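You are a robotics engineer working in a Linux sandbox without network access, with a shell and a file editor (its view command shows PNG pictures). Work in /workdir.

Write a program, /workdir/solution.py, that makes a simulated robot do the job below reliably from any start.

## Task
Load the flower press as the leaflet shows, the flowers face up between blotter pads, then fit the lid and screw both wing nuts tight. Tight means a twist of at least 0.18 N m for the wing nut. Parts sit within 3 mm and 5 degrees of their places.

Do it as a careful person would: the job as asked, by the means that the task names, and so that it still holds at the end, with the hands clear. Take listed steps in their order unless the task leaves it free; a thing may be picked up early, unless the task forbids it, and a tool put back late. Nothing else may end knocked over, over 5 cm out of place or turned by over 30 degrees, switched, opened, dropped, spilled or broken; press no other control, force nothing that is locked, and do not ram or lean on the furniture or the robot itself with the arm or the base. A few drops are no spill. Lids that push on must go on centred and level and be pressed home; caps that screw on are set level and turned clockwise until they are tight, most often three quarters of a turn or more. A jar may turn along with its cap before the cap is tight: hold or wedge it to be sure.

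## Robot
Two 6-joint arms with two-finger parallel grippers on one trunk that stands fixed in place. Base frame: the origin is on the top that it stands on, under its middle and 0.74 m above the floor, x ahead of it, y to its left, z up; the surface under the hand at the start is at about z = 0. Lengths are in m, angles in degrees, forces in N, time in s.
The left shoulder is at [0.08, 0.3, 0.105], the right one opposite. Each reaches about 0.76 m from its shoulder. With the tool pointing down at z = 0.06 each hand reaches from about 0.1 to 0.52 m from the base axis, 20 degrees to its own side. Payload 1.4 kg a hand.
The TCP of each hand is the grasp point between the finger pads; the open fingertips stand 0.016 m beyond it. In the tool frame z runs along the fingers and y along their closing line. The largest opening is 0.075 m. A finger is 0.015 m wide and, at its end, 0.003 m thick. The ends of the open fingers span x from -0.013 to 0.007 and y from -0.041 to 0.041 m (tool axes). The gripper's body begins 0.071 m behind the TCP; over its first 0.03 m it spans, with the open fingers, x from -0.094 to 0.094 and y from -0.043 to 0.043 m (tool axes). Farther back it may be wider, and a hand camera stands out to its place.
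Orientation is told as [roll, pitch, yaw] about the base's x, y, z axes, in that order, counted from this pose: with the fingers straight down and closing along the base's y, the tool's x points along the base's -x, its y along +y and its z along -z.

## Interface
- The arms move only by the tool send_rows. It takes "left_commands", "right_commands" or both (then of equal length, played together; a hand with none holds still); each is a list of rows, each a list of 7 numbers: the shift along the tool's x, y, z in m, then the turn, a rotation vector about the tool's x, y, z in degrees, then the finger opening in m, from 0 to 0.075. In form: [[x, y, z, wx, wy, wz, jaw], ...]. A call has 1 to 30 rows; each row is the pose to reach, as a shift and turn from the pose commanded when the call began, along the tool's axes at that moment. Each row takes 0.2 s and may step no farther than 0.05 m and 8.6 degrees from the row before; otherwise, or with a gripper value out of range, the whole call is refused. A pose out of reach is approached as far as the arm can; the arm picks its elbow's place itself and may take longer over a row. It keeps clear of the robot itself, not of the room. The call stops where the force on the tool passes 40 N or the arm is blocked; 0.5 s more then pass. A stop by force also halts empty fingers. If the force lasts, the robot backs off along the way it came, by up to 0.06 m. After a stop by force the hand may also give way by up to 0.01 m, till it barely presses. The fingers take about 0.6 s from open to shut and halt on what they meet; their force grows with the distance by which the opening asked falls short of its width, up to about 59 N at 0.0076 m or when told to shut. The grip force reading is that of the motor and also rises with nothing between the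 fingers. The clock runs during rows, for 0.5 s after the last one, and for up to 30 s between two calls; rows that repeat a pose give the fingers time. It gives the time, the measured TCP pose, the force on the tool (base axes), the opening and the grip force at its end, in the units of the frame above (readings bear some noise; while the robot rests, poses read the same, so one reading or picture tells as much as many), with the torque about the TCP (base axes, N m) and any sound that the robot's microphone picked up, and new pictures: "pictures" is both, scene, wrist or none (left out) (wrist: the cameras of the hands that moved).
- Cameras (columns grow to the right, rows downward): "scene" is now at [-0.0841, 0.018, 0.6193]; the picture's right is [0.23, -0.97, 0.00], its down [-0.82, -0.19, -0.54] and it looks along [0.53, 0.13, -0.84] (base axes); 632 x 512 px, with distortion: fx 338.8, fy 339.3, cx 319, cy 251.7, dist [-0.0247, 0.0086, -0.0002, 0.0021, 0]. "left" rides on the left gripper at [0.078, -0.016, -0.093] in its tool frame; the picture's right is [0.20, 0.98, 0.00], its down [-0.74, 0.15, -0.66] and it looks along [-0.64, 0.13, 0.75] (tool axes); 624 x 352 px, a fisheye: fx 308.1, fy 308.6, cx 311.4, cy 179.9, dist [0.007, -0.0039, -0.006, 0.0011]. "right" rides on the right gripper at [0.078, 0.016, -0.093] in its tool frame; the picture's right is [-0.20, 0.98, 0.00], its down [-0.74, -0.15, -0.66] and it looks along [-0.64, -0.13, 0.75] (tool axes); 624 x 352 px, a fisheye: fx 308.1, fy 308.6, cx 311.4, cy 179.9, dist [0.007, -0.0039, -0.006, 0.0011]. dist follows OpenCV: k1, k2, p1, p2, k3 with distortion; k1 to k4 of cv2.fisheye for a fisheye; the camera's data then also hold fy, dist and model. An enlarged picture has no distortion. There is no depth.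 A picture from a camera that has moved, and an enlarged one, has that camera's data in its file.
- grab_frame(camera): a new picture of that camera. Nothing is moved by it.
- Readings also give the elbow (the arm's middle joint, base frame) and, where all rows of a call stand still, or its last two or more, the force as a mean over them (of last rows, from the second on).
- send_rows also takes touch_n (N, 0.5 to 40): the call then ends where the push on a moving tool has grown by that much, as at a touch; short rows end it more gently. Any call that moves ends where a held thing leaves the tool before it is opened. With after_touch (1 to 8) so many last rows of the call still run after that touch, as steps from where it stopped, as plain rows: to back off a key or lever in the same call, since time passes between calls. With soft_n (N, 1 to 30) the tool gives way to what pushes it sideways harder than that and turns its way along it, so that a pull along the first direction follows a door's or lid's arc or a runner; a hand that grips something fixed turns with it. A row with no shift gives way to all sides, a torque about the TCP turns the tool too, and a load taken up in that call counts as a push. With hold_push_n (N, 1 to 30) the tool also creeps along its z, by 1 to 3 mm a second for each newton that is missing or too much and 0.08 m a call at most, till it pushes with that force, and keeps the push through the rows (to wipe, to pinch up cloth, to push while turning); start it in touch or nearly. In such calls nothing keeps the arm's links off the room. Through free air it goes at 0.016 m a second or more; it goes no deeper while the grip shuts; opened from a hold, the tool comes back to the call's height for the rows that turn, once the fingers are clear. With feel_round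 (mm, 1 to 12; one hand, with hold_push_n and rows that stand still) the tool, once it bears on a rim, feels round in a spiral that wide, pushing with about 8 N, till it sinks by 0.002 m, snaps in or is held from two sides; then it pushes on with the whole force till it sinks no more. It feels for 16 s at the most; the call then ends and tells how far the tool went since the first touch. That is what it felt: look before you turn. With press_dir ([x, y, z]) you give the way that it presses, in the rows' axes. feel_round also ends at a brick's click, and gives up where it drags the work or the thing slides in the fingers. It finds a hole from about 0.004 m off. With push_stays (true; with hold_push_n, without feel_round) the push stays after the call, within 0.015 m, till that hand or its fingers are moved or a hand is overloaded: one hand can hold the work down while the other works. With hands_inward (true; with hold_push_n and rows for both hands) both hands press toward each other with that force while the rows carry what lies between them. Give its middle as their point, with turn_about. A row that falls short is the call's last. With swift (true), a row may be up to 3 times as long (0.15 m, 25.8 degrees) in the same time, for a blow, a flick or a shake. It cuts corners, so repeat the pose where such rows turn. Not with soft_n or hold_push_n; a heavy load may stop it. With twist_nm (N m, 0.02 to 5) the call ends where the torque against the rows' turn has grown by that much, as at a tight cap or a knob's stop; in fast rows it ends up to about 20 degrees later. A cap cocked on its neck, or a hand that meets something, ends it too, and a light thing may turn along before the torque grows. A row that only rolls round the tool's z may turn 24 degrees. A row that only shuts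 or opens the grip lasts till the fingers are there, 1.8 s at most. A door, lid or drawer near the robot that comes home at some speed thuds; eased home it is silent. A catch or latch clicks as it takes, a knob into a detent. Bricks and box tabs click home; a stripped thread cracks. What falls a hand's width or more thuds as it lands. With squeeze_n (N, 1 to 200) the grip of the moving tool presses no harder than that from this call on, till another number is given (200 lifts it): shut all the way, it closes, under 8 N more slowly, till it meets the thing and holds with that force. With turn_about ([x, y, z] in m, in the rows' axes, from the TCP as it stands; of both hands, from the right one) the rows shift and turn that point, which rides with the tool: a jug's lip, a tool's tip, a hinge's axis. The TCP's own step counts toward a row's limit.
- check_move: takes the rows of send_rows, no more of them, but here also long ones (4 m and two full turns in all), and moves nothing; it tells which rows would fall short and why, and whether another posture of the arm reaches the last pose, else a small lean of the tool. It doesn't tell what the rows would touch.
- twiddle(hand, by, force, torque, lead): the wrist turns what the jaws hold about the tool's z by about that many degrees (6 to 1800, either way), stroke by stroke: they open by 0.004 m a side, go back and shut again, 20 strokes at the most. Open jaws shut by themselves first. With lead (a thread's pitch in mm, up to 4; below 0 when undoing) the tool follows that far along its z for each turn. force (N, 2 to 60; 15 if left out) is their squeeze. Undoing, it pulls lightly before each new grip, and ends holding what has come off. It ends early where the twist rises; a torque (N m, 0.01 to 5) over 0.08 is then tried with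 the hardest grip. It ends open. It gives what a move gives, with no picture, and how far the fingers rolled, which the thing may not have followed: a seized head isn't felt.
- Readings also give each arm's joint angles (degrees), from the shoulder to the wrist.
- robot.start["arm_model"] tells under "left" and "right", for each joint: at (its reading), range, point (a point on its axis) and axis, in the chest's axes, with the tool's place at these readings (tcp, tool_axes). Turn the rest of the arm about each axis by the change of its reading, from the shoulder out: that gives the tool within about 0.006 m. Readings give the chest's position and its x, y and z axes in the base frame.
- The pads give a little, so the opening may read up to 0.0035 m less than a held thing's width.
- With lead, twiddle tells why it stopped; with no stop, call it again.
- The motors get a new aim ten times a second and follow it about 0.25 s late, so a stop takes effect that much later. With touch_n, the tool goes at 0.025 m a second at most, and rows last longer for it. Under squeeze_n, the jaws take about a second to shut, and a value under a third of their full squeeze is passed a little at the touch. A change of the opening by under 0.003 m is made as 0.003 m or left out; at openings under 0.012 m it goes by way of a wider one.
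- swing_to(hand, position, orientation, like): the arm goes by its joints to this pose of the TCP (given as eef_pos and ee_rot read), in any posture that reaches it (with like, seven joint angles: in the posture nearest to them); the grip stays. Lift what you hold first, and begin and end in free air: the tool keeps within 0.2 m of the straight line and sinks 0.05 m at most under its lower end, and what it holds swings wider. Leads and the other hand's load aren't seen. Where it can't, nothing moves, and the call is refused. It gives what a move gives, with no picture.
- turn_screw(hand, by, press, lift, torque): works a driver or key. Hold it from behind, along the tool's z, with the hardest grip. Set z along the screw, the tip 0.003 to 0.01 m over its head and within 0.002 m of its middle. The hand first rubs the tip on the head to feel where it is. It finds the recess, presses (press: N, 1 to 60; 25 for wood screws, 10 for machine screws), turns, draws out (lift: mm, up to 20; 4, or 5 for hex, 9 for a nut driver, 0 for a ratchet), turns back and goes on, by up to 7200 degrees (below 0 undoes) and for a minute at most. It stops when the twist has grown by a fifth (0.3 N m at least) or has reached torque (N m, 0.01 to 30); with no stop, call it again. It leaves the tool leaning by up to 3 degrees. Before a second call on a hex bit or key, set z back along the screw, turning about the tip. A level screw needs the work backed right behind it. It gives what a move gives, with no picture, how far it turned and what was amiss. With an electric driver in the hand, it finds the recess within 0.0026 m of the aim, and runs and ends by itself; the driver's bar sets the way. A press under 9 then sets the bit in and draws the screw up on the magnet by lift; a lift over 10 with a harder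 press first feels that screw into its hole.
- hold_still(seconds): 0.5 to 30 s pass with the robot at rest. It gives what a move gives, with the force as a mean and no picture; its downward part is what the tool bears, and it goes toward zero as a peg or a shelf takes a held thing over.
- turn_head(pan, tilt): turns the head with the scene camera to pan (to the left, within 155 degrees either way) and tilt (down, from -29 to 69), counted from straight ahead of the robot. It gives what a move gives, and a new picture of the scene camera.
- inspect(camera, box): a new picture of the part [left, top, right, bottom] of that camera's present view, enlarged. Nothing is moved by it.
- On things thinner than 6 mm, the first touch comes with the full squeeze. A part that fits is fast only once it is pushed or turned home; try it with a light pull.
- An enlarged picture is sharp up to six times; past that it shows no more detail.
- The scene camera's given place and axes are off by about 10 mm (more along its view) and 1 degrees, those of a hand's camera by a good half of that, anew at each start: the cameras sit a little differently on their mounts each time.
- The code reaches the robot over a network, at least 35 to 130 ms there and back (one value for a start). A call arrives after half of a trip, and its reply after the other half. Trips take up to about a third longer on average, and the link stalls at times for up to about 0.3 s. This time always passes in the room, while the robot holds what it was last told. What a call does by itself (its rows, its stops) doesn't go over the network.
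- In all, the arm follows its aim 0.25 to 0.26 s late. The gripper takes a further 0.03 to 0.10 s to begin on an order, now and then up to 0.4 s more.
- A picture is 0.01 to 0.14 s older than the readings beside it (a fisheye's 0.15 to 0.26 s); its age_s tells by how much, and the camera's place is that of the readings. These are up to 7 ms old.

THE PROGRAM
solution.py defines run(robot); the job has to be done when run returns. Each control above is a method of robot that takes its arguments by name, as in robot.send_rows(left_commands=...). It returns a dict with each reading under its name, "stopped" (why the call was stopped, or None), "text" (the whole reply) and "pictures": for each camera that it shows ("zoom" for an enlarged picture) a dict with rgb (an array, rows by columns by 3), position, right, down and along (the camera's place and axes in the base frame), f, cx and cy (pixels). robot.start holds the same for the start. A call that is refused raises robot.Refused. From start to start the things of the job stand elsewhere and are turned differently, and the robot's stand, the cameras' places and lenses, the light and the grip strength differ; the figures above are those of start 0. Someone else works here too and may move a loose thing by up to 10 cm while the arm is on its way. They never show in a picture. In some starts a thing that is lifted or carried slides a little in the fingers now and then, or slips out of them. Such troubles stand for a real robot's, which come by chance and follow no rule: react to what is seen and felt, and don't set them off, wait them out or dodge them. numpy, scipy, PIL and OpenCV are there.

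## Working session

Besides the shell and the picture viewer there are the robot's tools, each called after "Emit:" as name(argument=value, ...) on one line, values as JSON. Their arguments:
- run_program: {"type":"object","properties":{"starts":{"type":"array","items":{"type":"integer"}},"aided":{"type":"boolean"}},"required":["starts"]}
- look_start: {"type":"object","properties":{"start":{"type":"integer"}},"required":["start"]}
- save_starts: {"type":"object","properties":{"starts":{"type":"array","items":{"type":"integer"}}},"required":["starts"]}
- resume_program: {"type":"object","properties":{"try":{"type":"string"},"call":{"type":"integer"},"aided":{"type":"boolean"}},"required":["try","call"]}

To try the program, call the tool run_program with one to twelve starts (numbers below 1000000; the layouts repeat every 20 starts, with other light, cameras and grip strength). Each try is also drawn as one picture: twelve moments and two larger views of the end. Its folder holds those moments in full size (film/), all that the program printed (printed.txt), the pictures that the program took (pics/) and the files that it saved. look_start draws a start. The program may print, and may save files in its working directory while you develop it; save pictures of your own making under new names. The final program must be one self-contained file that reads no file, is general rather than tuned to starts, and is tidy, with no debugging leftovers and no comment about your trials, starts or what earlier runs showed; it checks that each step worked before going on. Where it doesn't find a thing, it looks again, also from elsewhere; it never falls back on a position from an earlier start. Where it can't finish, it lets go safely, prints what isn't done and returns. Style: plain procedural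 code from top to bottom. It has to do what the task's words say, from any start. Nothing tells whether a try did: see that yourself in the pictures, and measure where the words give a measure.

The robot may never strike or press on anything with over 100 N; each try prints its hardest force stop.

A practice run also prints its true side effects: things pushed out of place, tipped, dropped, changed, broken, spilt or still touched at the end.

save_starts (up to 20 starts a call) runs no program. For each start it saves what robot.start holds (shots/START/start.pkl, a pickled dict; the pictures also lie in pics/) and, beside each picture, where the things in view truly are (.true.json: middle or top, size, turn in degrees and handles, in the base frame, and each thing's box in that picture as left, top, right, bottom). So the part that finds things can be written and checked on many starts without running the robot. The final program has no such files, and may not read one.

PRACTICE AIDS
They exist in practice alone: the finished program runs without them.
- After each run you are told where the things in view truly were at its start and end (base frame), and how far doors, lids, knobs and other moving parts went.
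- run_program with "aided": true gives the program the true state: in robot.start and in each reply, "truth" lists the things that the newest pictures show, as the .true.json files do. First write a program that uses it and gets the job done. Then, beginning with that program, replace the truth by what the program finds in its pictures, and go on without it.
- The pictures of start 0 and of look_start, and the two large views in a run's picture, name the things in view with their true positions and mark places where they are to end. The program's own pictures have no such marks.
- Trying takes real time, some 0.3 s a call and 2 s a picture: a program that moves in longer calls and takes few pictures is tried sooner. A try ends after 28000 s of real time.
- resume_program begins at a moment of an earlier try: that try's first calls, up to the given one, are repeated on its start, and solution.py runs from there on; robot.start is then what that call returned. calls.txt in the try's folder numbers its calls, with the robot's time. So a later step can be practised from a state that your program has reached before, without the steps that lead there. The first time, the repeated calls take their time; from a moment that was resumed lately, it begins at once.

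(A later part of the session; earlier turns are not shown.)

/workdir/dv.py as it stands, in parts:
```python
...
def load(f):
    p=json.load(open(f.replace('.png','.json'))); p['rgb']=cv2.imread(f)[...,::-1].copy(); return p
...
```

Emit:
run_program(starts=[0,10,14,15,7,8,3,11,13,19], aided=true)

```text
start 0: the program ran to its end; ended at 563 s after 1172 calls; force stops 0; side effects: none; picture: runs/037_start0/film.png
truly, at the start (base frame, m): press base middle [0.327, 0.12, 0.052], turned -90.0 degrees; blotter pad middle [0.191, 0.36, 0.019], turned -90.0 degrees; yellow chrysanthemum head middle [0.218, -0.026, 0.013], turned 138.0 degrees; yellow chrysanthemum head middle [0.493, -0.238, 0.008], turned -89.0 degrees; yellow chrysanthemum head middle [0.149, 0.006, 0.011], turned -134.0 degrees; blotter pad middle [0.275, 0.36, 0.019], turned -90.0 degrees; purple aster head middle [0.377, -0.24, 0.009], turned 158.0 degrees; purple aster head middle [0.335, -0.025, 0.013], turned -74.0 degrees; purple aster head middle [0.478, -0.151, 0.013], turned -167.0 degrees; blotter pad middle [0.359, 0.36, 0.019], turned -90.0 degrees; pink daisy head middle [0.385, -0.174, 0.013], turned -83.0 degrees; pink daisy head middle [0.322, -0.117, 0.013], turned 149.0 degrees; pink daisy head middle [0.418, -0.074, 0.013], turned 89.0 degrees; blotter pad middle [0.443, 0.36, 0.019], turned -90.0 degrees; press lid middle [0.439, 0.12, 0.014], turned -90.0 degrees; wing nut middle [0.219, 0.153, 0.017], turned -133.0 degrees
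truly, at the end (base frame, m): press base middle [0.327, 0.12, 0.052], turned -90.0 degrees; blotter pad middle [0.191, 0.36, 0.019], turned -90.0 degrees; yellow chrysanthemum head middle [0.218, -0.026, 0.013], turned 138.0 degrees; yellow chrysanthemum head middle [0.493, -0.239, 0.008], turned -89.0 degrees; yellow chrysanthemum head middle [0.149, 0.006, 0.011], turned -134.0 degrees; blotter pad middle [0.275, 0.36, 0.019], turned -90.0 degrees; purple aster head middle [0.377, -0.24, 0.009], turned 158.0 degrees; purple aster head middle [0.335, -0.025, 0.013], turned -74.0 degrees; purple aster head middle [0.478, -0.151, 0.013], turned -167.0 degrees; blotter pad middle [0.359, 0.36, 0.019], turned -90.0 degrees; pink daisy head middle [0.385, -0.174, 0.013], turned -83.0 degrees; pink daisy head middle [0.322, -0.117, 0.013], turned 141.0 degrees; pink daisy head middle [0.418, -0.074, 0.013], turned 89.0 degrees; blotter pad middle [0.443, 0.36, 0.019], turned -90.0 degrees; press lid middle [0.439, 0.12, 0.014], turned -90.0 degrees; wing nut middle [0.219, 0.153, 0.017], turned -133.0 degrees

start 10: the program ran to its end; ended at 491 s after 1371 calls; force stops 0; side effects: none; picture: runs/037_start10/film.png
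truly, at the start (base frame, m): press base middle [0.327, 0.12, 0.052], turned -90.0 degrees; blotter pad middle [0.191, 0.36, 0.019], turned -90.0 degrees; yellow chrysanthemum head middle [0.184, 0.008, 0.013], turned 10.0 degrees; yellow chrysanthemum head middle [0.319, -0.218, 0.013], turned -19.0 degrees; yellow chrysanthemum head middle [0.322, -0.122, 0.013], turned -89.0 degrees; blotter pad middle [0.275, 0.36, 0.019], turned -90.0 degrees; purple aster head middle [0.209, -0.126, 0.013], turned -105.0 degrees; purple aster head middle [0.351, -0.026, 0.013], turned 96.0 degrees; purple aster head middle [0.487, -0.215, 0.011], turned -129.0 degrees; blotter pad middle [0.359, 0.36, 0.019], turned -90.0 degrees; pink daisy head middle [0.418, -0.178, 0.013], turned 129.0 degrees; pink daisy head middle [0.216, -0.052, 0.013], turned 103.0 degrees; pink daisy head middle [0.434, -0.076, 0.013], turned -77.0 degrees; blotter pad middle [0.443, 0.36, 0.019], turned -90.0 degrees; press lid middle [0.439, 0.12, 0.014], turned -90.0 degrees; wing nut middle [0.217, 0.17, 0.017], turned -110.0 degrees
truly, at the end (base frame, m): press base middle [0.327, 0.12, 0.052], turned -90.0 degrees; blotter pad middle [0.191, 0.36, 0.019], turned -90.0 degrees; yellow chrysanthemum head middle [0.184, 0.008, 0.013], turned 10.0 degrees; yellow chrysanthemum head middle [0.319, -0.218, 0.013], turned -19.0 degrees; yellow chrysanthemum head middle [0.323, -0.121, 0.013], turned -89.0 degrees; blotter pad middle [0.275, 0.36, 0.019], turned -90.0 degrees; purple aster head middle [0.209, -0.126, 0.013], turned -105.0 degrees; purple aster head middle [0.351, -0.026, 0.013], turned 96.0 degrees; purple aster head middle [0.487, -0.215, 0.011], turned -129.0 degrees; blotter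 pad middle [0.359, 0.36, 0.019], turned -90.0 degrees; pink daisy head middle [0.418, -0.178, 0.013], turned 129.0 degrees; pink daisy head middle [0.216, -0.052, 0.013], turned 103.0 degrees; pink daisy head middle [0.434, -0.076, 0.013], turned -77.0 degrees; blotter pad middle [0.443, 0.36, 0.019], turned -90.0 degrees; press lid middle [0.439, 0.12, 0.014], turned -90.0 degrees; wing nut middle [0.217, 0.17, 0.017], turned -110.0 degrees

start 14: the program ran to its end; ended at 529 s after 1199 calls; force stops 0; side effects: press aster1 broken; picture: runs/037_start14/film.png
truly, at the start (base frame, m): press base middle [0.327, 0.12, 0.052], turned -90.0 degrees; blotter pad middle [0.191, 0.36, 0.019], turned -90.0 degrees; yellow chrysanthemum head middle [0.232, -0.041, 0.013], turned -180.0 degrees; yellow chrysanthemum head middle [0.344, -0.216, 0.013], turned 115.0 degrees; yellow chrysanthemum head middle [0.473, -0.147, 0.013], turned 6.0 degrees; blotter pad middle [0.275, 0.36, 0.019], turned -90.0 degrees; purple aster head middle [0.217, -0.092, 0.013], turned -1.0 degrees; purple aster head middle [0.309, -0.026, 0.013], turned 169.0 degrees; purple aster head middle [0.47, -0.229, 0.013], turned 130.0 degrees; blotter pad middle [0.359, 0.36, 0.019], turned -90.0 degrees; pink daisy head middle [0.216, -0.174, 0.013], turned 96.0 degrees; pink daisy head middle [0.394, -0.139, 0.013], turned 25.0 degrees; pink daisy head middle [0.43, -0.043, 0.013], turned 22.0 degrees; blotter pad middle [0.443, 0.36, 0.019], turned -90.0 degrees; press lid middle [0.439, 0.12, 0.014], turned -90.0 degrees; wing nut middle [0.217, 0.17, 0.017], turned -110.0 degrees
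truly, at the end (base frame, m): press base middle [0.327, 0.12, 0.052], turned -90.0 degrees; blotter pad middle [0.191, 0.36, 0.019], turned -90.0 degrees; yellow chrysanthemum head middle [0.233, -0.042, 0.013], turned -175.0 degrees; yellow chrysanthemum head middle [0.344, -0.216, 0.013], turned 115.0 degrees; yellow chrysanthemum head middle [0.473, -0.147, 0.013], turned 6.0 degrees; blotter pad middle [0.275, 0.36, 0.019], turned -90.0 degrees; purple aster head middle [0.217, -0.092, 0.013], turned -1.0 degrees; purple aster head middle [0.31, -0.026, 0.013], turned 176.0 degrees; purple aster head middle [0.47, -0.229, 0.013], turned 130.0 degrees; blotter pad middle [0.359, 0.36, 0.019], turned -90.0 degrees; pink daisy head middle [0.216, -0.174, 0.013], turned 96.0 degrees; pink daisy head middle [0.394, -0.139, 0.013], turned 25.0 degrees; pink daisy head middle [0.43, -0.043, 0.013], turned 22.0 degrees; blotter pad middle [0.443, 0.36, 0.019], turned -90.0 degrees; press lid middle [0.439, 0.12, 0.014], turned -90.0 degrees; wing nut middle [0.217, 0.17, 0.017], turned -110.0 degrees

start 15: the program ran to its end; ended at 615 s after 1175 calls; force stops 0; side effects: none; picture: runs/037_start15/film.png
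truly, at the start (base frame, m): press base middle [0.327, 0.12, 0.052], turned -90.0 degrees; blotter pad middle [0.191, 0.36, 0.019], turned -90.0 degrees; yellow chrysanthemum head middle [0.171, -0.012, 0.013], turned -117.0 degrees; yellow chrysanthemum head middle [0.372, -0.198, 0.013], turned -67.0 degrees; yellow chrysanthemum head middle [0.407, -0.121, 0.013], turned -86.0 degrees; blotter pad middle [0.275, 0.36, 0.019], turned -90.0 degrees; purple aster head middle [0.237, -0.113, 0.013], turned -39.0 degrees; purple aster head middle [0.318, -0.098, 0.013], turned 44.0 degrees; purple aster head middle [0.464, -0.235, 0.011], turned 26.0 degrees; blotter pad middle [0.359, 0.36, 0.019], turned -90.0 degrees; pink daisy head middle [0.207, -0.184, 0.013], turned 26.0 degrees; pink daisy head middle [0.492, -0.157, 0.009], turned 26.0 degrees; pink daisy head middle [0.402, -0.049, 0.013], turned -164.0 degrees; blotter pad middle [0.443, 0.36, 0.019], turned -90.0 degrees; press lid middle [0.439, 0.12, 0.014], turned -90.0 degrees; wing nut middle [0.202, 0.179, 0.017], turned -12.0 degrees
truly, at the end (base frame, m): press base middle [0.327, 0.12, 0.052], turned -90.0 degrees; blotter pad middle [0.191, 0.36, 0.019], turned -90.0 degrees; yellow chrysanthemum head middle [0.172, -0.012, 0.013], turned -115.0 degrees; yellow chrysanthemum head middle [0.37, -0.197, 0.013], turned -59.0 degrees; yellow chrysanthemum head middle [0.41, -0.119, 0.013], turned -78.0 degrees; blotter pad middle [0.275, 0.36, 0.019], turned -90.0 degrees; purple aster head middle [0.238, -0.114, 0.013], turned -37.0 degrees; purple aster head middle [0.318, -0.098, 0.013], turned 44.0 degrees; purple aster head middle [0.464, -0.236, 0.01], turned 26.0 degrees; blotter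 pad middle [0.359, 0.36, 0.019], turned -90.0 degrees; pink daisy head middle [0.207, -0.183, 0.013], turned 28.0 degrees; pink daisy head middle [0.493, -0.156, 0.009], turned 25.0 degrees; pink daisy head middle [0.401, -0.048, 0.013], turned -159.0 degrees; blotter pad middle [0.443, 0.36, 0.019], turned -90.0 degrees; press lid middle [0.439, 0.12, 0.014], turned -90.0 degrees; wing nut middle [0.202, 0.179, 0.017], turned -12.0 degrees

start 7: the program ran to its end; ended at 1258 s after 717 calls; force stops 0; side effects: none; picture: runs/037_start7/film.png
truly, at the start (base frame, m): press base middle [0.335, 0.102, 0.052], turned -91.0 degrees; blotter pad middle [0.191, 0.36, 0.019], turned -90.0 degrees; yellow chrysanthemum head middle [0.163, 0.003, 0.013], turned 13.0 degrees; yellow chrysanthemum head middle [0.293, -0.242, 0.009], turned -174.0 degrees; yellow chrysanthemum head middle [0.457, -0.132, 0.013], turned 89.0 degrees; blotter pad middle [0.275, 0.36, 0.019], turned -90.0 degrees; purple aster head middle [0.358, -0.241, 0.009], turned 91.0 degrees; purple aster head middle [0.317, -0.045, 0.013], turned 8.0 degrees; purple aster head middle [0.473, -0.189, 0.013], turned 156.0 degrees; blotter pad middle [0.359, 0.36, 0.019], turned -90.0 degrees; pink daisy head middle [0.255, -0.053, 0.013], turned -22.0 degrees; pink daisy head middle [0.289, -0.118, 0.013], turned -136.0 degrees; pink daisy head middle [0.448, -0.058, 0.013], turned -28.0 degrees; blotter pad middle [0.443, 0.36, 0.019], turned -90.0 degrees; press lid middle [0.439, 0.12, 0.014], turned -90.0 degrees; wing nut middle [0.204, 0.154, 0.017], turned 84.0 degrees
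truly, at the end (base frame, m): press base middle [0.335, 0.102, 0.052], turned -91.0 degrees; blotter pad middle [0.191, 0.36, 0.019], turned -90.0 degrees; yellow chrysanthemum head middle [0.163, 0.003, 0.013], turned 13.0 degrees; yellow chrysanthemum head middle [0.293, -0.242, 0.009], turned -174.0 degrees; yellow chrysanthemum head middle [0.457, -0.132, 0.013], turned 89.0 degrees; blotter pad middle [0.275, 0.36, 0.019], turned -90.0 degrees; purple aster head middle [0.358, -0.241, 0.009], turned 91.0 degrees; purple aster head middle [0.318, -0.047, 0.013], turned 7.0 degrees; purple aster head middle [0.473, -0.189, 0.013], turned 156.0 degrees; blotter pad middle [0.359, 0.36, 0.019], turned -90.0 degrees; pink daisy head middle [0.255, -0.055, 0.013], turned -33.0 degrees; pink daisy head middle [0.29, -0.12, 0.013], turned -135.0 degrees; pink daisy head middle [0.45, -0.057, 0.013], turned -25.0 degrees; blotter pad middle [0.443, 0.36, 0.019], turned -90.0 degrees; press lid middle [0.439, 0.12, 0.014], turned -90.0 degrees; wing nut middle [0.204, 0.154, 0.017], turned 84.0 degrees

start 8: the program ran to its end; ended at 1234 s after 663 calls; force stops 0; side effects: press daisy0 broken; press daisy1 broken; press daisy2 broken; picture: runs/037_start8/film.png
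truly, at the start (base frame, m): press base middle [0.327, 0.12, 0.052], turned -90.0 degrees; blotter pad middle [0.191, 0.36, 0.019], turned -90.0 degrees; yellow chrysanthemum head middle [0.257, -0.024, 0.013], turned -18.0 degrees; yellow chrysanthemum head middle [0.491, -0.204, 0.009], turned -90.0 degrees; yellow chrysanthemum head middle [0.407, -0.121, 0.013], turned -86.0 degrees; blotter pad middle [0.275, 0.36, 0.019], turned -90.0 degrees; purple aster head middle [0.478, -0.141, 0.013], turned -85.0 degrees; purple aster head middle [0.317, -0.045, 0.013], turned 8.0 degrees; purple aster head middle [0.403, -0.241, 0.009], turned 8.0 degrees; blotter pad middle [0.359, 0.36, 0.019], turned -90.0 degrees; pink daisy head middle [0.375, -0.183, 0.013], turned -76.0 degrees; pink daisy head middle [0.322, -0.117, 0.013], turned 149.0 degrees; pink daisy head middle [0.402, -0.049, 0.013], turned -164.0 degrees; blotter pad middle [0.443, 0.36, 0.019], turned -90.0 degrees; press lid middle [0.439, 0.12, 0.014], turned -90.0 degrees; wing nut middle [0.217, 0.17, 0.017], turned -110.0 degrees
truly, at the end (base frame, m): press base middle [0.327, 0.12, 0.052], turned -90.0 degrees; blotter pad middle [0.191, 0.36, 0.019], turned -90.0 degrees; yellow chrysanthemum head middle [0.259, -0.026, 0.013], turned -18.0 degrees; yellow chrysanthemum head middle [0.491, -0.204, 0.009], turned -90.0 degrees; yellow chrysanthemum head middle [0.409, -0.119, 0.013], turned -78.0 degrees; blotter pad middle [0.275, 0.36, 0.019], turned -90.0 degrees; purple aster head middle [0.478, -0.141, 0.013], turned -85.0 degrees; purple aster head middle [0.321, -0.046, 0.013], turned -2.0 degrees; purple aster head middle [0.404, -0.242, 0.009], turned 8.0 degrees; blotter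 pad middle [0.359, 0.36, 0.019], turned -90.0 degrees; pink daisy head middle [0.374, -0.183, 0.013], turned -83.0 degrees; pink daisy head middle [0.325, -0.115, 0.013], turned 139.0 degrees; pink daisy head middle [0.406, -0.047, 0.013], turned -174.0 degrees; blotter pad middle [0.443, 0.36, 0.019], turned -90.0 degrees; press lid middle [0.439, 0.12, 0.014], turned -90.0 degrees; wing nut middle [0.217, 0.17, 0.017], turned -110.0 degrees

start 3: the program ran to its end; ended at 1248 s after 674 calls; force stops 0; side effects: press chrysanthemum0 broken; press aster0 broken; press daisy1 broken; press daisy2 broken; picture: runs/037_start3/film.png
truly, at the start (base frame, m): press base middle [0.327, 0.12, 0.052], turned -90.0 degrees; blotter pad middle [0.191, 0.36, 0.019], turned -90.0 degrees; yellow chrysanthemum head middle [0.257, -0.043, 0.013], turned 159.0 degrees; yellow chrysanthemum head middle [0.319, -0.234, 0.011], turned 140.0 degrees; yellow chrysanthemum head middle [0.447, -0.123, 0.013], turned 46.0 degrees; blotter pad middle [0.275, 0.36, 0.019], turned -90.0 degrees; purple aster head middle [0.237, -0.113, 0.013], turned -39.0 degrees; purple aster head middle [0.317, -0.045, 0.013], turned 8.0 degrees; purple aster head middle [0.412, -0.193, 0.013], turned 55.0 degrees; blotter pad middle [0.359, 0.36, 0.019], turned -90.0 degrees; pink daisy head middle [0.229, -0.184, 0.013], turned -146.0 degrees; pink daisy head middle [0.322, -0.117, 0.013], turned 149.0 degrees; pink daisy head middle [0.402, -0.049, 0.013], turned -164.0 degrees; blotter pad middle [0.443, 0.36, 0.019], turned -90.0 degrees; press lid middle [0.439, 0.12, 0.014], turned -90.0 degrees; wing nut middle [0.217, 0.17, 0.017], turned -110.0 degrees
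truly, at the end (base frame, m): press base middle [0.327, 0.12, 0.052], turned -90.0 degrees; blotter pad middle [0.191, 0.36, 0.019], turned -90.0 degrees; yellow chrysanthemum head middle [0.258, -0.044, 0.013], turned 160.0 degrees; yellow chrysanthemum head middle [0.319, -0.234, 0.011], turned 139.0 degrees; yellow chrysanthemum head middle [0.447, -0.123, 0.013], turned 46.0 degrees; blotter pad middle [0.275, 0.36, 0.019], turned -90.0 degrees; purple aster head middle [0.239, -0.114, 0.013], turned -41.0 degrees; purple aster head middle [0.318, -0.045, 0.013], turned 11.0 degrees; purple aster head middle [0.412, -0.193, 0.013], turned 55.0 degrees; blotter pad middle [0.359, 0.36, 0.019], turned -90.0 degrees; pink daisy head middle [0.231, -0.181, 0.013], turned -160.0 degrees; pink daisy head middle [0.323, -0.114, 0.013], turned 141.0 degrees; pink daisy head middle [0.403, -0.047, 0.013], turned -158.0 degrees; blotter pad middle [0.443, 0.36, 0.019], turned -90.0 degrees; press lid middle [0.439, 0.12, 0.014], turned -90.0 degrees; wing nut middle [0.217, 0.17, 0.017], turned -110.0 degrees

start 11: the program ran to its end; ended at 1201 s after 669 calls; force stops 0; side effects: press chrysanthemum0 broken; press aster1 broken; press daisy0 broken; press daisy2 broken; picture: runs/037_start11/film.png
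truly, at the start (base frame, m): press base middle [0.327, 0.12, 0.052], turned -90.0 degrees; blotter pad middle [0.191, 0.36, 0.019], turned -90.0 degrees; yellow chrysanthemum head middle [0.226, 0.0, 0.013], turned 104.0 degrees; yellow chrysanthemum head middle [0.341, -0.212, 0.013], turned 9.0 degrees; yellow chrysanthemum head middle [0.275, -0.232, 0.012], turned -160.0 degrees; blotter pad middle [0.275, 0.36, 0.019], turned -90.0 degrees; purple aster head middle [0.229, -0.062, 0.013], turned -142.0 degrees; purple aster head middle [0.322, -0.073, 0.013], turned -90.0 degrees; purple aster head middle [0.447, -0.182, 0.013], turned 65.0 degrees; blotter pad middle [0.359, 0.36, 0.019], turned -90.0 degrees; pink daisy head middle [0.212, -0.205, 0.013], turned -15.0 degrees; pink daisy head middle [0.141, 0.011, 0.009], turned 28.0 degrees; pink daisy head middle [0.454, -0.023, 0.013], turned 115.0 degrees; blotter pad middle [0.443, 0.36, 0.019], turned -90.0 degrees; press lid middle [0.439, 0.12, 0.014], turned -90.0 degrees; wing nut middle [0.217, 0.17, 0.017], turned -110.0 degrees
truly, at the end (base frame, m): press base middle [0.327, 0.12, 0.052], turned -90.0 degrees; blotter pad middle [0.191, 0.36, 0.019], turned -90.0 degrees; yellow chrysanthemum head middle [0.226, -0.001, 0.013], turned 99.0 degrees; yellow chrysanthemum head middle [0.356, -0.118, 0.013], turned 8.0 degrees; yellow chrysanthemum head middle [0.276, -0.243, 0.009], turned -177.0 degrees; blotter pad middle [0.275, 0.36, 0.019], turned -90.0 degrees; purple aster head middle [0.231, -0.066, 0.013], turned -142.0 degrees; purple aster head middle [0.324, -0.075, 0.013], turned -94.0 degrees; purple aster head middle [0.447, -0.182, 0.013], turned 65.0 degrees; blotter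 pad middle [0.359, 0.36, 0.019], turned -90.0 degrees; pink daisy head middle [0.216, -0.203, 0.013], turned -4.0 degrees; pink daisy head middle [0.139, 0.01, 0.008], turned 22.0 degrees; pink daisy head middle [0.454, -0.023, 0.013], turned 115.0 degrees; blotter pad middle [0.443, 0.36, 0.019], turned -90.0 degrees; press lid middle [0.439, 0.12, 0.014], turned -90.0 degrees; wing nut middle [0.217, 0.17, 0.017], turned -110.0 degrees

start 13: the program ran to its end; ended at 1287 s after 720 calls; force stops 0; side effects: press daisy1 broken; picture: runs/037_start13/film.png
truly, at the start (base frame, m): press base middle [0.327, 0.12, 0.052], turned -90.0 degrees; blotter pad middle [0.191, 0.36, 0.019], turned -90.0 degrees; yellow chrysanthemum head middle [0.213, -0.008, 0.013], turned -34.0 degrees; yellow chrysanthemum head middle [0.35, -0.204, 0.013], turned -107.0 degrees; yellow chrysanthemum head middle [0.274, -0.211, 0.013], turned 12.0 degrees; blotter pad middle [0.275, 0.36, 0.019], turned -90.0 degrees; purple aster head middle [0.237, -0.113, 0.013], turned -39.0 degrees; purple aster head middle [0.317, -0.045, 0.013], turned 8.0 degrees; purple aster head middle [0.489, -0.123, 0.01], turned -172.0 degrees; blotter pad middle [0.359, 0.36, 0.019], turned -90.0 degrees; pink daisy head middle [0.21, -0.234, 0.011], turned -92.0 degrees; pink daisy head middle [0.339, -0.132, 0.013], turned -120.0 degrees; pink daisy head middle [0.404, -0.028, 0.013], turned -74.0 degrees; blotter pad middle [0.443, 0.36, 0.019], turned -90.0 degrees; press lid middle [0.439, 0.12, 0.014], turned -90.0 degrees; wing nut middle [0.217, 0.17, 0.017], turned -110.0 degrees
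truly, at the end (base frame, m): press base middle [0.327, 0.12, 0.052], turned -90.0 degrees; blotter pad middle [0.191, 0.36, 0.019], turned -90.0 degrees; yellow chrysanthemum head middle [0.213, -0.009, 0.013], turned -42.0 degrees; yellow chrysanthemum head middle [0.35, -0.204, 0.013], turned -107.0 degrees; yellow chrysanthemum head middle [0.274, -0.211, 0.013], turned 12.0 degrees; blotter pad middle [0.275, 0.36, 0.019], turned -90.0 degrees; purple aster head middle [0.238, -0.115, 0.013], turned -40.0 degrees; purple aster head middle [0.318, -0.046, 0.013], turned 7.0 degrees; purple aster head middle [0.49, -0.123, 0.01], turned -172.0 degrees; blotter pad middle [0.359, 0.36, 0.019], turned -90.0 degrees; pink daisy head middle [0.21, -0.235, 0.011], turned -92.0 degrees; pink daisy head middle [0.341, -0.13, 0.013], turned -134.0 degrees; pink daisy head middle [0.404, -0.028, 0.013], turned -74.0 degrees; blotter pad middle [0.443, 0.36, 0.019], turned -90.0 degrees; press lid middle [0.439, 0.12, 0.014], turned -90.0 degrees; wing nut middle [0.217, 0.17, 0.017], turned -110.0 degrees

start 19: the program ran to its end; ended at 1194 s after 652 calls; force stops 0; side effects: press chrysanthemum0 broken; press aster0 broken; press daisy0 broken; press daisy2 broken; picture: runs/037_start19/film.png
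truly, at the start (base frame, m): press base middle [0.327, 0.12, 0.052], turned -90.0 degrees; blotter pad middle [0.191, 0.36, 0.019], turned -90.0 degrees; yellow chrysanthemum head middle [0.183, -0.016, 0.013], turned 121.0 degrees; yellow chrysanthemum head middle [0.227, -0.244, 0.008], turned -173.0 degrees; yellow chrysanthemum head middle [0.402, -0.179, 0.013], turned 6.0 degrees; blotter pad middle [0.275, 0.36, 0.019], turned -90.0 degrees; purple aster head middle [0.332, -0.182, 0.013], turned 137.0 degrees; purple aster head middle [0.343, -0.071, 0.013], turned 84.0 degrees; purple aster head middle [0.486, -0.166, 0.011], turned -132.0 degrees; blotter pad middle [0.359, 0.36, 0.019], turned -90.0 degrees; pink daisy head middle [0.226, -0.143, 0.013], turned 162.0 degrees; pink daisy head middle [0.248, -0.021, 0.013], turned -3.0 degrees; pink daisy head middle [0.42, -0.027, 0.013], turned 62.0 degrees; blotter pad middle [0.443, 0.36, 0.019], turned -90.0 degrees; press lid middle [0.439, 0.12, 0.014], turned -90.0 degrees; wing nut middle [0.217, 0.17, 0.017], turned -110.0 degrees
truly, at the end (base frame, m): press base middle [0.327, 0.12, 0.052], turned -90.0 degrees; blotter pad middle [0.191, 0.36, 0.019], turned -90.0 degrees; yellow chrysanthemum head middle [0.183, -0.018, 0.013], turned 126.0 degrees; yellow chrysanthemum head middle [0.227, -0.245, 0.008], turned -173.0 degrees; yellow chrysanthemum head middle [0.402, -0.179, 0.013], turned 6.0 degrees; blotter pad middle [0.275, 0.36, 0.019], turned -90.0 degrees; purple aster head middle [0.333, -0.181, 0.013], turned 129.0 degrees; purple aster head middle [0.346, -0.071, 0.013], turned 73.0 degrees; purple aster head middle [0.486, -0.166, 0.011], turned -132.0 degrees; blotter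 pad middle [0.359, 0.36, 0.019], turned -90.0 degrees; pink daisy head middle [0.225, -0.146, 0.013], turned 166.0 degrees; pink daisy head middle [0.25, -0.026, 0.013], turned -16.0 degrees; pink daisy head middle [0.423, -0.025, 0.013], turned 67.0 degrees; blotter pad middle [0.443, 0.36, 0.019], turned -90.0 degrees; press lid middle [0.439, 0.12, 0.014], turned -90.0 degrees; wing nut middle [0.217, 0.17, 0.017], turned -110.0 degrees
```

```bash
cd /workdir; cp solution.py tmp/sol_037.py; cp tmp/solution_035.py solution.py; python3 - <<'E'
import pickle,glob,numpy as np
for s in (7,8,3,11,13,19):
    D=pickle.load(open('runs/037_start%d/pinch.pkl'%s,'rb'))
    print('==',s,D[0][0])
    for name,kind,p,out,films,a in D:
        print(' ',kind[:3],a[0],' '.join('%.0f'%(o[1][1]*1000)+('>%.0f'%(o[2][1]*1000) if abs(o[2][1]-o[1][1])>.0008 else '') for o in out),'  LAST',' | '.join('%.1f %.1f(%.1f)%s'%(t-out[-1][0][0],w*1000,f,'S'*st) for t,w,f,st in out[-1]))
E
```

```text
== 7 long
  pur l 35 34 31 35 31 33 35 35 35 31 35 31 31 31 35 32 29   LAST 0.0 47.9(0.0) | 3.0 28.6(7.7) | 5.0 28.6(18.3)
  pin l 35 35 34 35 35 34 35 35 34 35 35 34 35 36 35 35 36 35 35 35 35 35 35 35 35 35 35 36 36 36 35 35 35 35 35 35 35 35 35 34 35 35 35 35 35 35 35 35 35 35 34 36 35 29   LAST 0.0 47.9(0.1) | 3.3 29.2(13.6) | 4.6 29.8(5.3)
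  pin l 35 35 35 35 35 34 35 35 35 35 35 35 35 35 35 35 35 35 35 35 34 35 35 35 35 35 35 35 35 35 35 34 35 35 35 35 35 35 35 35 36 35 35 35 36 35 36>32 35 36 35 35 35 35 35 34 35 36 29   LAST 0.0 48.1(0.0) | 3.0 28.7(13.9) | 4.4 29.4(5.3)
  pin r 35 34 35 35 35 35 35 35 35 35 36 35 35 35 35 35 35 35 35 35 34 35 35 35 36 35 36 35 34 35 35 35 35 36 35 35 35 35 35 35 35 35 35 35 35 35 35 35 35 35 36 35 34 36 36 35 35 35 35 35 35 35 35 35 35 35 35 35 35 35 35 35 35 35 35 35 35 35 36 36   LAST 0.0 47.4(0.0) | 2.3 35.5(1.1) | 3.7 35.5(0.9)
  yel l 35   LAST 0.0 47.4(0.1) | 2.6 34.8(0.8) | 3.9 34.8(1.7)
== 8 long
  pin r 35 34 35 35 35 35 35 35 35 35 31 35 35 35 35 35 34 32 32 34 32 31 34 28>26   LAST 0.0 47.9(0.1) | 3.2 28.5(13.0) | 5.2 25.9(0.5)
  pur l 35 34 35 35 31 31 35 32 34 34 35 32 32 35 35 30 35 35 32 32 32 28   LAST 0.0 48.1(0.2) | 3.1 27.6(20.9) | 4.9 28.1(5.5)
  yel l 35 34 35 35 35 34 35 35 35 34 35 35 33 35 35 35 35 36 35 35 35 34 35 35 31 34 35 35 35 34 32 31 34 31 35 35 35 35 35 34 35 35 35 34 35 35 35 34 35 35 32 35 35 32 35 35 35 32 35 35 35 35 34 35 35 35 35 34 31 35 35 33 35 31 33 32 34 34 33 35   LAST 0.0 47.6(0.2) | 2.7 34.8(1.0) | 4.1 34.8(0.3)
  pin r 35 34 35 35 35 35 34 35 31 31 30 30 34 30 31 34 30 31 32 35 32 32 28>26   LAST 0.0 47.5(0.1) | 3.1 28.2(5.2) | 5.1 26.2(5.8)
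  yel r 34 35 35 35 35 35 35 35 35 35 35 35 34 35 35 35 31 34 34 30 30 30 32 34 31 31 29   LAST 0.0 47.4(0.0) | 3.2 29.3(5.1) | 4.6 29.3(4.1)
  pin r 35 35 35 35 35 34 31 35 35 34 35 28>24   LAST 0.0 47.7(0.0) | 3.2 28.1(18.7) | 5.2 23.6(14.5)
  pur r 34   LAST 0.0 47.3(0.1) | 2.6 34.4(0.4) | 4.1 34.4(0.8)
== 3 long
  pur l 35 34 35 35 35 35 35 34 35 35 35 35 32 35 35 35 35 35 34 35 35 35 35 32 35 35 35 32 35 35 35 35 35 34 35 31 35 35 35 34 35 35 32 34 35 35 35 35 35 35 34 35 31 35 35 34 35 35 35 35 35 34 35 35 35 35 31 35 35 35 35 35 35 34 35 35 35 35 35 35   LAST 0.0 47.9(0.0) | 2.6 35.3(1.1) | 4.0 35.3(0.8)
  pin r 35 34 35 35 35 31 33 35 35 29>27   LAST 0.0 47.6(0.0) | 3.1 29.4(5.9) | 5.1 26.9(6.0)
  yel l 30 35 35 32 34 35 35 35 35 35>32 35 32 30 35 28>27   LAST 0.0 47.6(0.0) | 3.0 28.3(3.3) | 4.9 26.6(6.3)
  pur l 35 30 32 30 34 34 30 35 33 32 32 31 32 30 33 31 31 34 31 32 27>25   LAST 0.0 47.6(0.1) | 3.1 27.3(19.0) | 5.1 24.8(3.3)
  pin r 36 35 35 35 31 33 34 31 30>26   LAST 0.0 47.3(0.1) | 3.2 30.4(0.9) | 5.1 25.5(3.0)
  pin r 32 35 35 32 36 35 35 32 35 36 32 35 35 32 34 35 35 35 32 35 31 35 35 35 35 34 35 31 35 35 35 31 35 35 32 35 35 31 32 32 33 31 31 31 32 31 33 31 30 31 33 33 30 33 33 30 31 33 30   LAST 0.0 47.3(0.1) | 2.6 29.7(4.7) | 4.0 29.7(4.8)
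== 11 freeze
  pur l 35 34 35 36 35 35 35 34 35 35 35 35 34 35 35 36 35 34 35 35 35 35 34 35 35 35 35 35 34 35 35 35 32 35 29   LAST 0.0 47.7(0.1) | 3.1 28.6(3.6) | 4.4 28.7(0.4)
  pur l 31 33 35 35 35 35 34 35 35 36 35 35 34 35 35 35 35 35 34 31 35 35 34 34 35 35 36 35 32 31 36 32 34 35 31 32 35 35 35 32 32 36 32 35 32 32 35 32 35 34 34 32 32 32 32 35 36 32 31 32 30 32 35 34 35 35 35 35 32 35 32 36 35 32 30 36 32 35 35 32   LAST 0.0 48.0(0.1) | 2.6 31.9(3.7) | 3.9 31.9(2.9)
  yel l 35 36 34 35 36 35 32 35 34 36 35 35 31 30 29   LAST 0.0 47.7(0.1) | 2.9 29.0(1.7) | 4.3 29.0(1.9)
  pin r 36 35 34 35 35 34 35 35 32 35 35 31 35 36 35 35 34 35 36 35 32 32 31 32 32 32 32 32 31 34 35 29   LAST 0.0 47.6(0.1) | 2.9 28.6(19.2) | 4.8 28.7(0.0)
  yel r 35 35 35 35 36 35 35 31 34 29   LAST 0.0 47.3(0.0) | 2.8 28.6(0.8) | 4.1 28.6(0.4)
  pin l 35 34 35 26>25   LAST 0.0 47.7(0.1) | 3.1 26.5(4.5) | 4.5 25.1(11.0)
  pin l 33 35 31 34 35 35 35 32 35 32 34 32 32 34   LAST 0.0 47.3(0.2) | 2.6 34.4(1.3) | 3.9 34.4(1.3)
== 13 freeze
  pur l 35 33 35 35 35 35 35 35 35 35 33 35 31 35 35 33 35 35 35 35 35 35 35 35 35 35 35 31 35 35 35 35 35 35 35 32 35 35 35 35 35 35 35 35 35 35 35 35 35 35 35 35 35 35 35 35 35 35 31 35 35 36 35 35 35 35 35 35 35 35 35 35 35 35 35 35 35 35 32 35   LAST 0.0 48.2(0.0) | 2.6 35.2(1.0) | 4.0 35.2(1.0)
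  pin r 36 35 35 34 35 35 34 35 35 35 35 36 35 36 35 32 35 35 31 36 36 36 35 32 35 36 35 32 35 36 32 35 36 31 32 35 32 34 32 27   LAST 0.0 47.8(0.0) | 3.1 27.0(3.9) | 4.6 26.7(0.6)
  pur l 34 35 35 35 34 35 35 35 33 35 35 35 35 34 35 35 31 34 35 31 33 35 35 31 36 35 36 35 35 33 35 35 31 35 35 35 35 35 36 35 35 31 34 35 32 35 35 35 35 33 35 35 35 35 34 35 35 35 33 36 36 35 35 35 33 35 32 35 36 35 35 35 33 36 35 35 35 35 35 35   LAST 0.0 47.7(0.1) | 2.6 34.7(0.6) | 4.0 34.7(1.1)
  yel l 35 35 34 35 35 35 34 35 32 36 35 35 35 35 34   LAST 0.0 47.2(0.1) | 2.6 34.4(0.9) | 4.0 34.4(0.8)
== 19 freeze
  pur l 35 35 35 35 31 30 35 27>31   LAST 0.0 47.4(0.2) | 3.2 27.2(7.9) | 4.6 31.4(1.8)
  pin l 34 36 35 35 35 35 35 35 35 35 35 36 36 31 35 35 36 36 35 35 35 35 35 35 35 28   LAST 0.0 47.7(0.0) | 3.2 28.2(19.9) | 4.6 28.2(5.8)
  pin l 35 35 35 32 35 35 31 32 28>27   LAST 0.0 47.7(0.0) | 3.1 27.5(22.7) | 4.5 26.6(6.2)
  pur r 35 34 35 35 35 35 35 35 35 35 34 35 35 31 35 35 32 35 34 35 35 31 31 35 31 35 33 35 35 35 35 33 35 35 35 35 33 35 35 35 35 34 35 31 35 32 32 32 31 31 35 35 35 26   LAST 0.0 47.7(0.1) | 2.9 26.2(10.1) | 4.3 25.9(10.3)
  yel l 35 31 35 35 36 35 35 35 35 35 35 35 35 31 36 35 35 32 35 31 35 35 35 35 35 35 35 33 35 35 35 35 35 35 35 32 35 35 35 36 35 35 32 35 35 33 27   LAST 0.0 47.7(0.1) | 3.1 27.2(16.5) | 4.5 26.9(1.4)
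  pin r 31 35 35 35 31 35 35 34 35 35 35 35 35 35 35 35 35 35 35 35 32 35 35 35 35 31 35 35 32 35 35 33 35 31 29   LAST 0.0 47.7(0.0) | 3.1 28.8(4.7) | 5.0 28.2(2.3)
  yel r 31 35 32   LAST 0.0 48.0(0.0) | 2.4 32.3(2.1) | 3.8 32.3(2.3)
```

```bash
cd /workdir; python3 - <<'E'
import pickle,numpy as np,cv2
D=pickle.load(open('runs/037_start14/pinch.pkl','rb'))
print([(d[1],len(d[3]),d[5]) for d in D])
name,kind,p,out,films,a=D[0]
print(out[0]); print([f[1] for f in films[0]])
im=np.vstack([np.hstack([f[2] for f in films[0][k:k+4]]) for k in (0,4,8,12)])
cv2.imwrite('tmp/a.png',cv2.resize(im[...,::-1],None,fx=1.4,fy=1.4))
E
sed -n 44,75p runs/037_start14/calls.txt | tr '\n' ';'
```

```text
[('purple', 6, 'left'), ('yellow', 51, 'left')]
[(141.0, 0.0441, 0.1, False), (141.8, 0.0355, 6.8, False), (144.7, 0.0298, 6.0, False), (145.8, 0.0298, 6.3, False)]
[0.188, 0.208, 0.184, 0.204, 0.204, 0.204, 0.191, 0.201, 0.178, 0.188, 0.188, 0.198, 0.194, 0.204, 0.181, 0.191]
44 128.7 s inspect;45 135.3 s send_rows;46 135.4 s inspect;47 139.8 s send_rows;48 141.0 s send_rows;49 141.8 s send_rows;50 141.9 s grab_frame;51 142.0 s grab_frame;52 142.1 s grab_frame;53 142.3 s grab_frame;54 142.4 s grab_frame;55 142.5 s grab_frame;56 142.6 s grab_frame;57 142.7 s grab_frame;58 142.8 s grab_frame;59 142.9 s grab_frame;60 143.0 s grab_frame;61 143.1 s grab_frame;62 143.2 s grab_frame;63 143.4 s grab_frame;64 143.5 s grab_frame;65 143.6 s grab_frame;66 144.7 s hold_still;67 145.8 s send_rows;68 147.1 s send_rows;69 148.4 s send_rows;70 148.5 s grab_frame;71 148.6 s grab_frame;72 148.7 s grab_frame;73 148.8 s grab_frame;74 148.9 s grab_frame;75 149.0 s grab_frame;
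```

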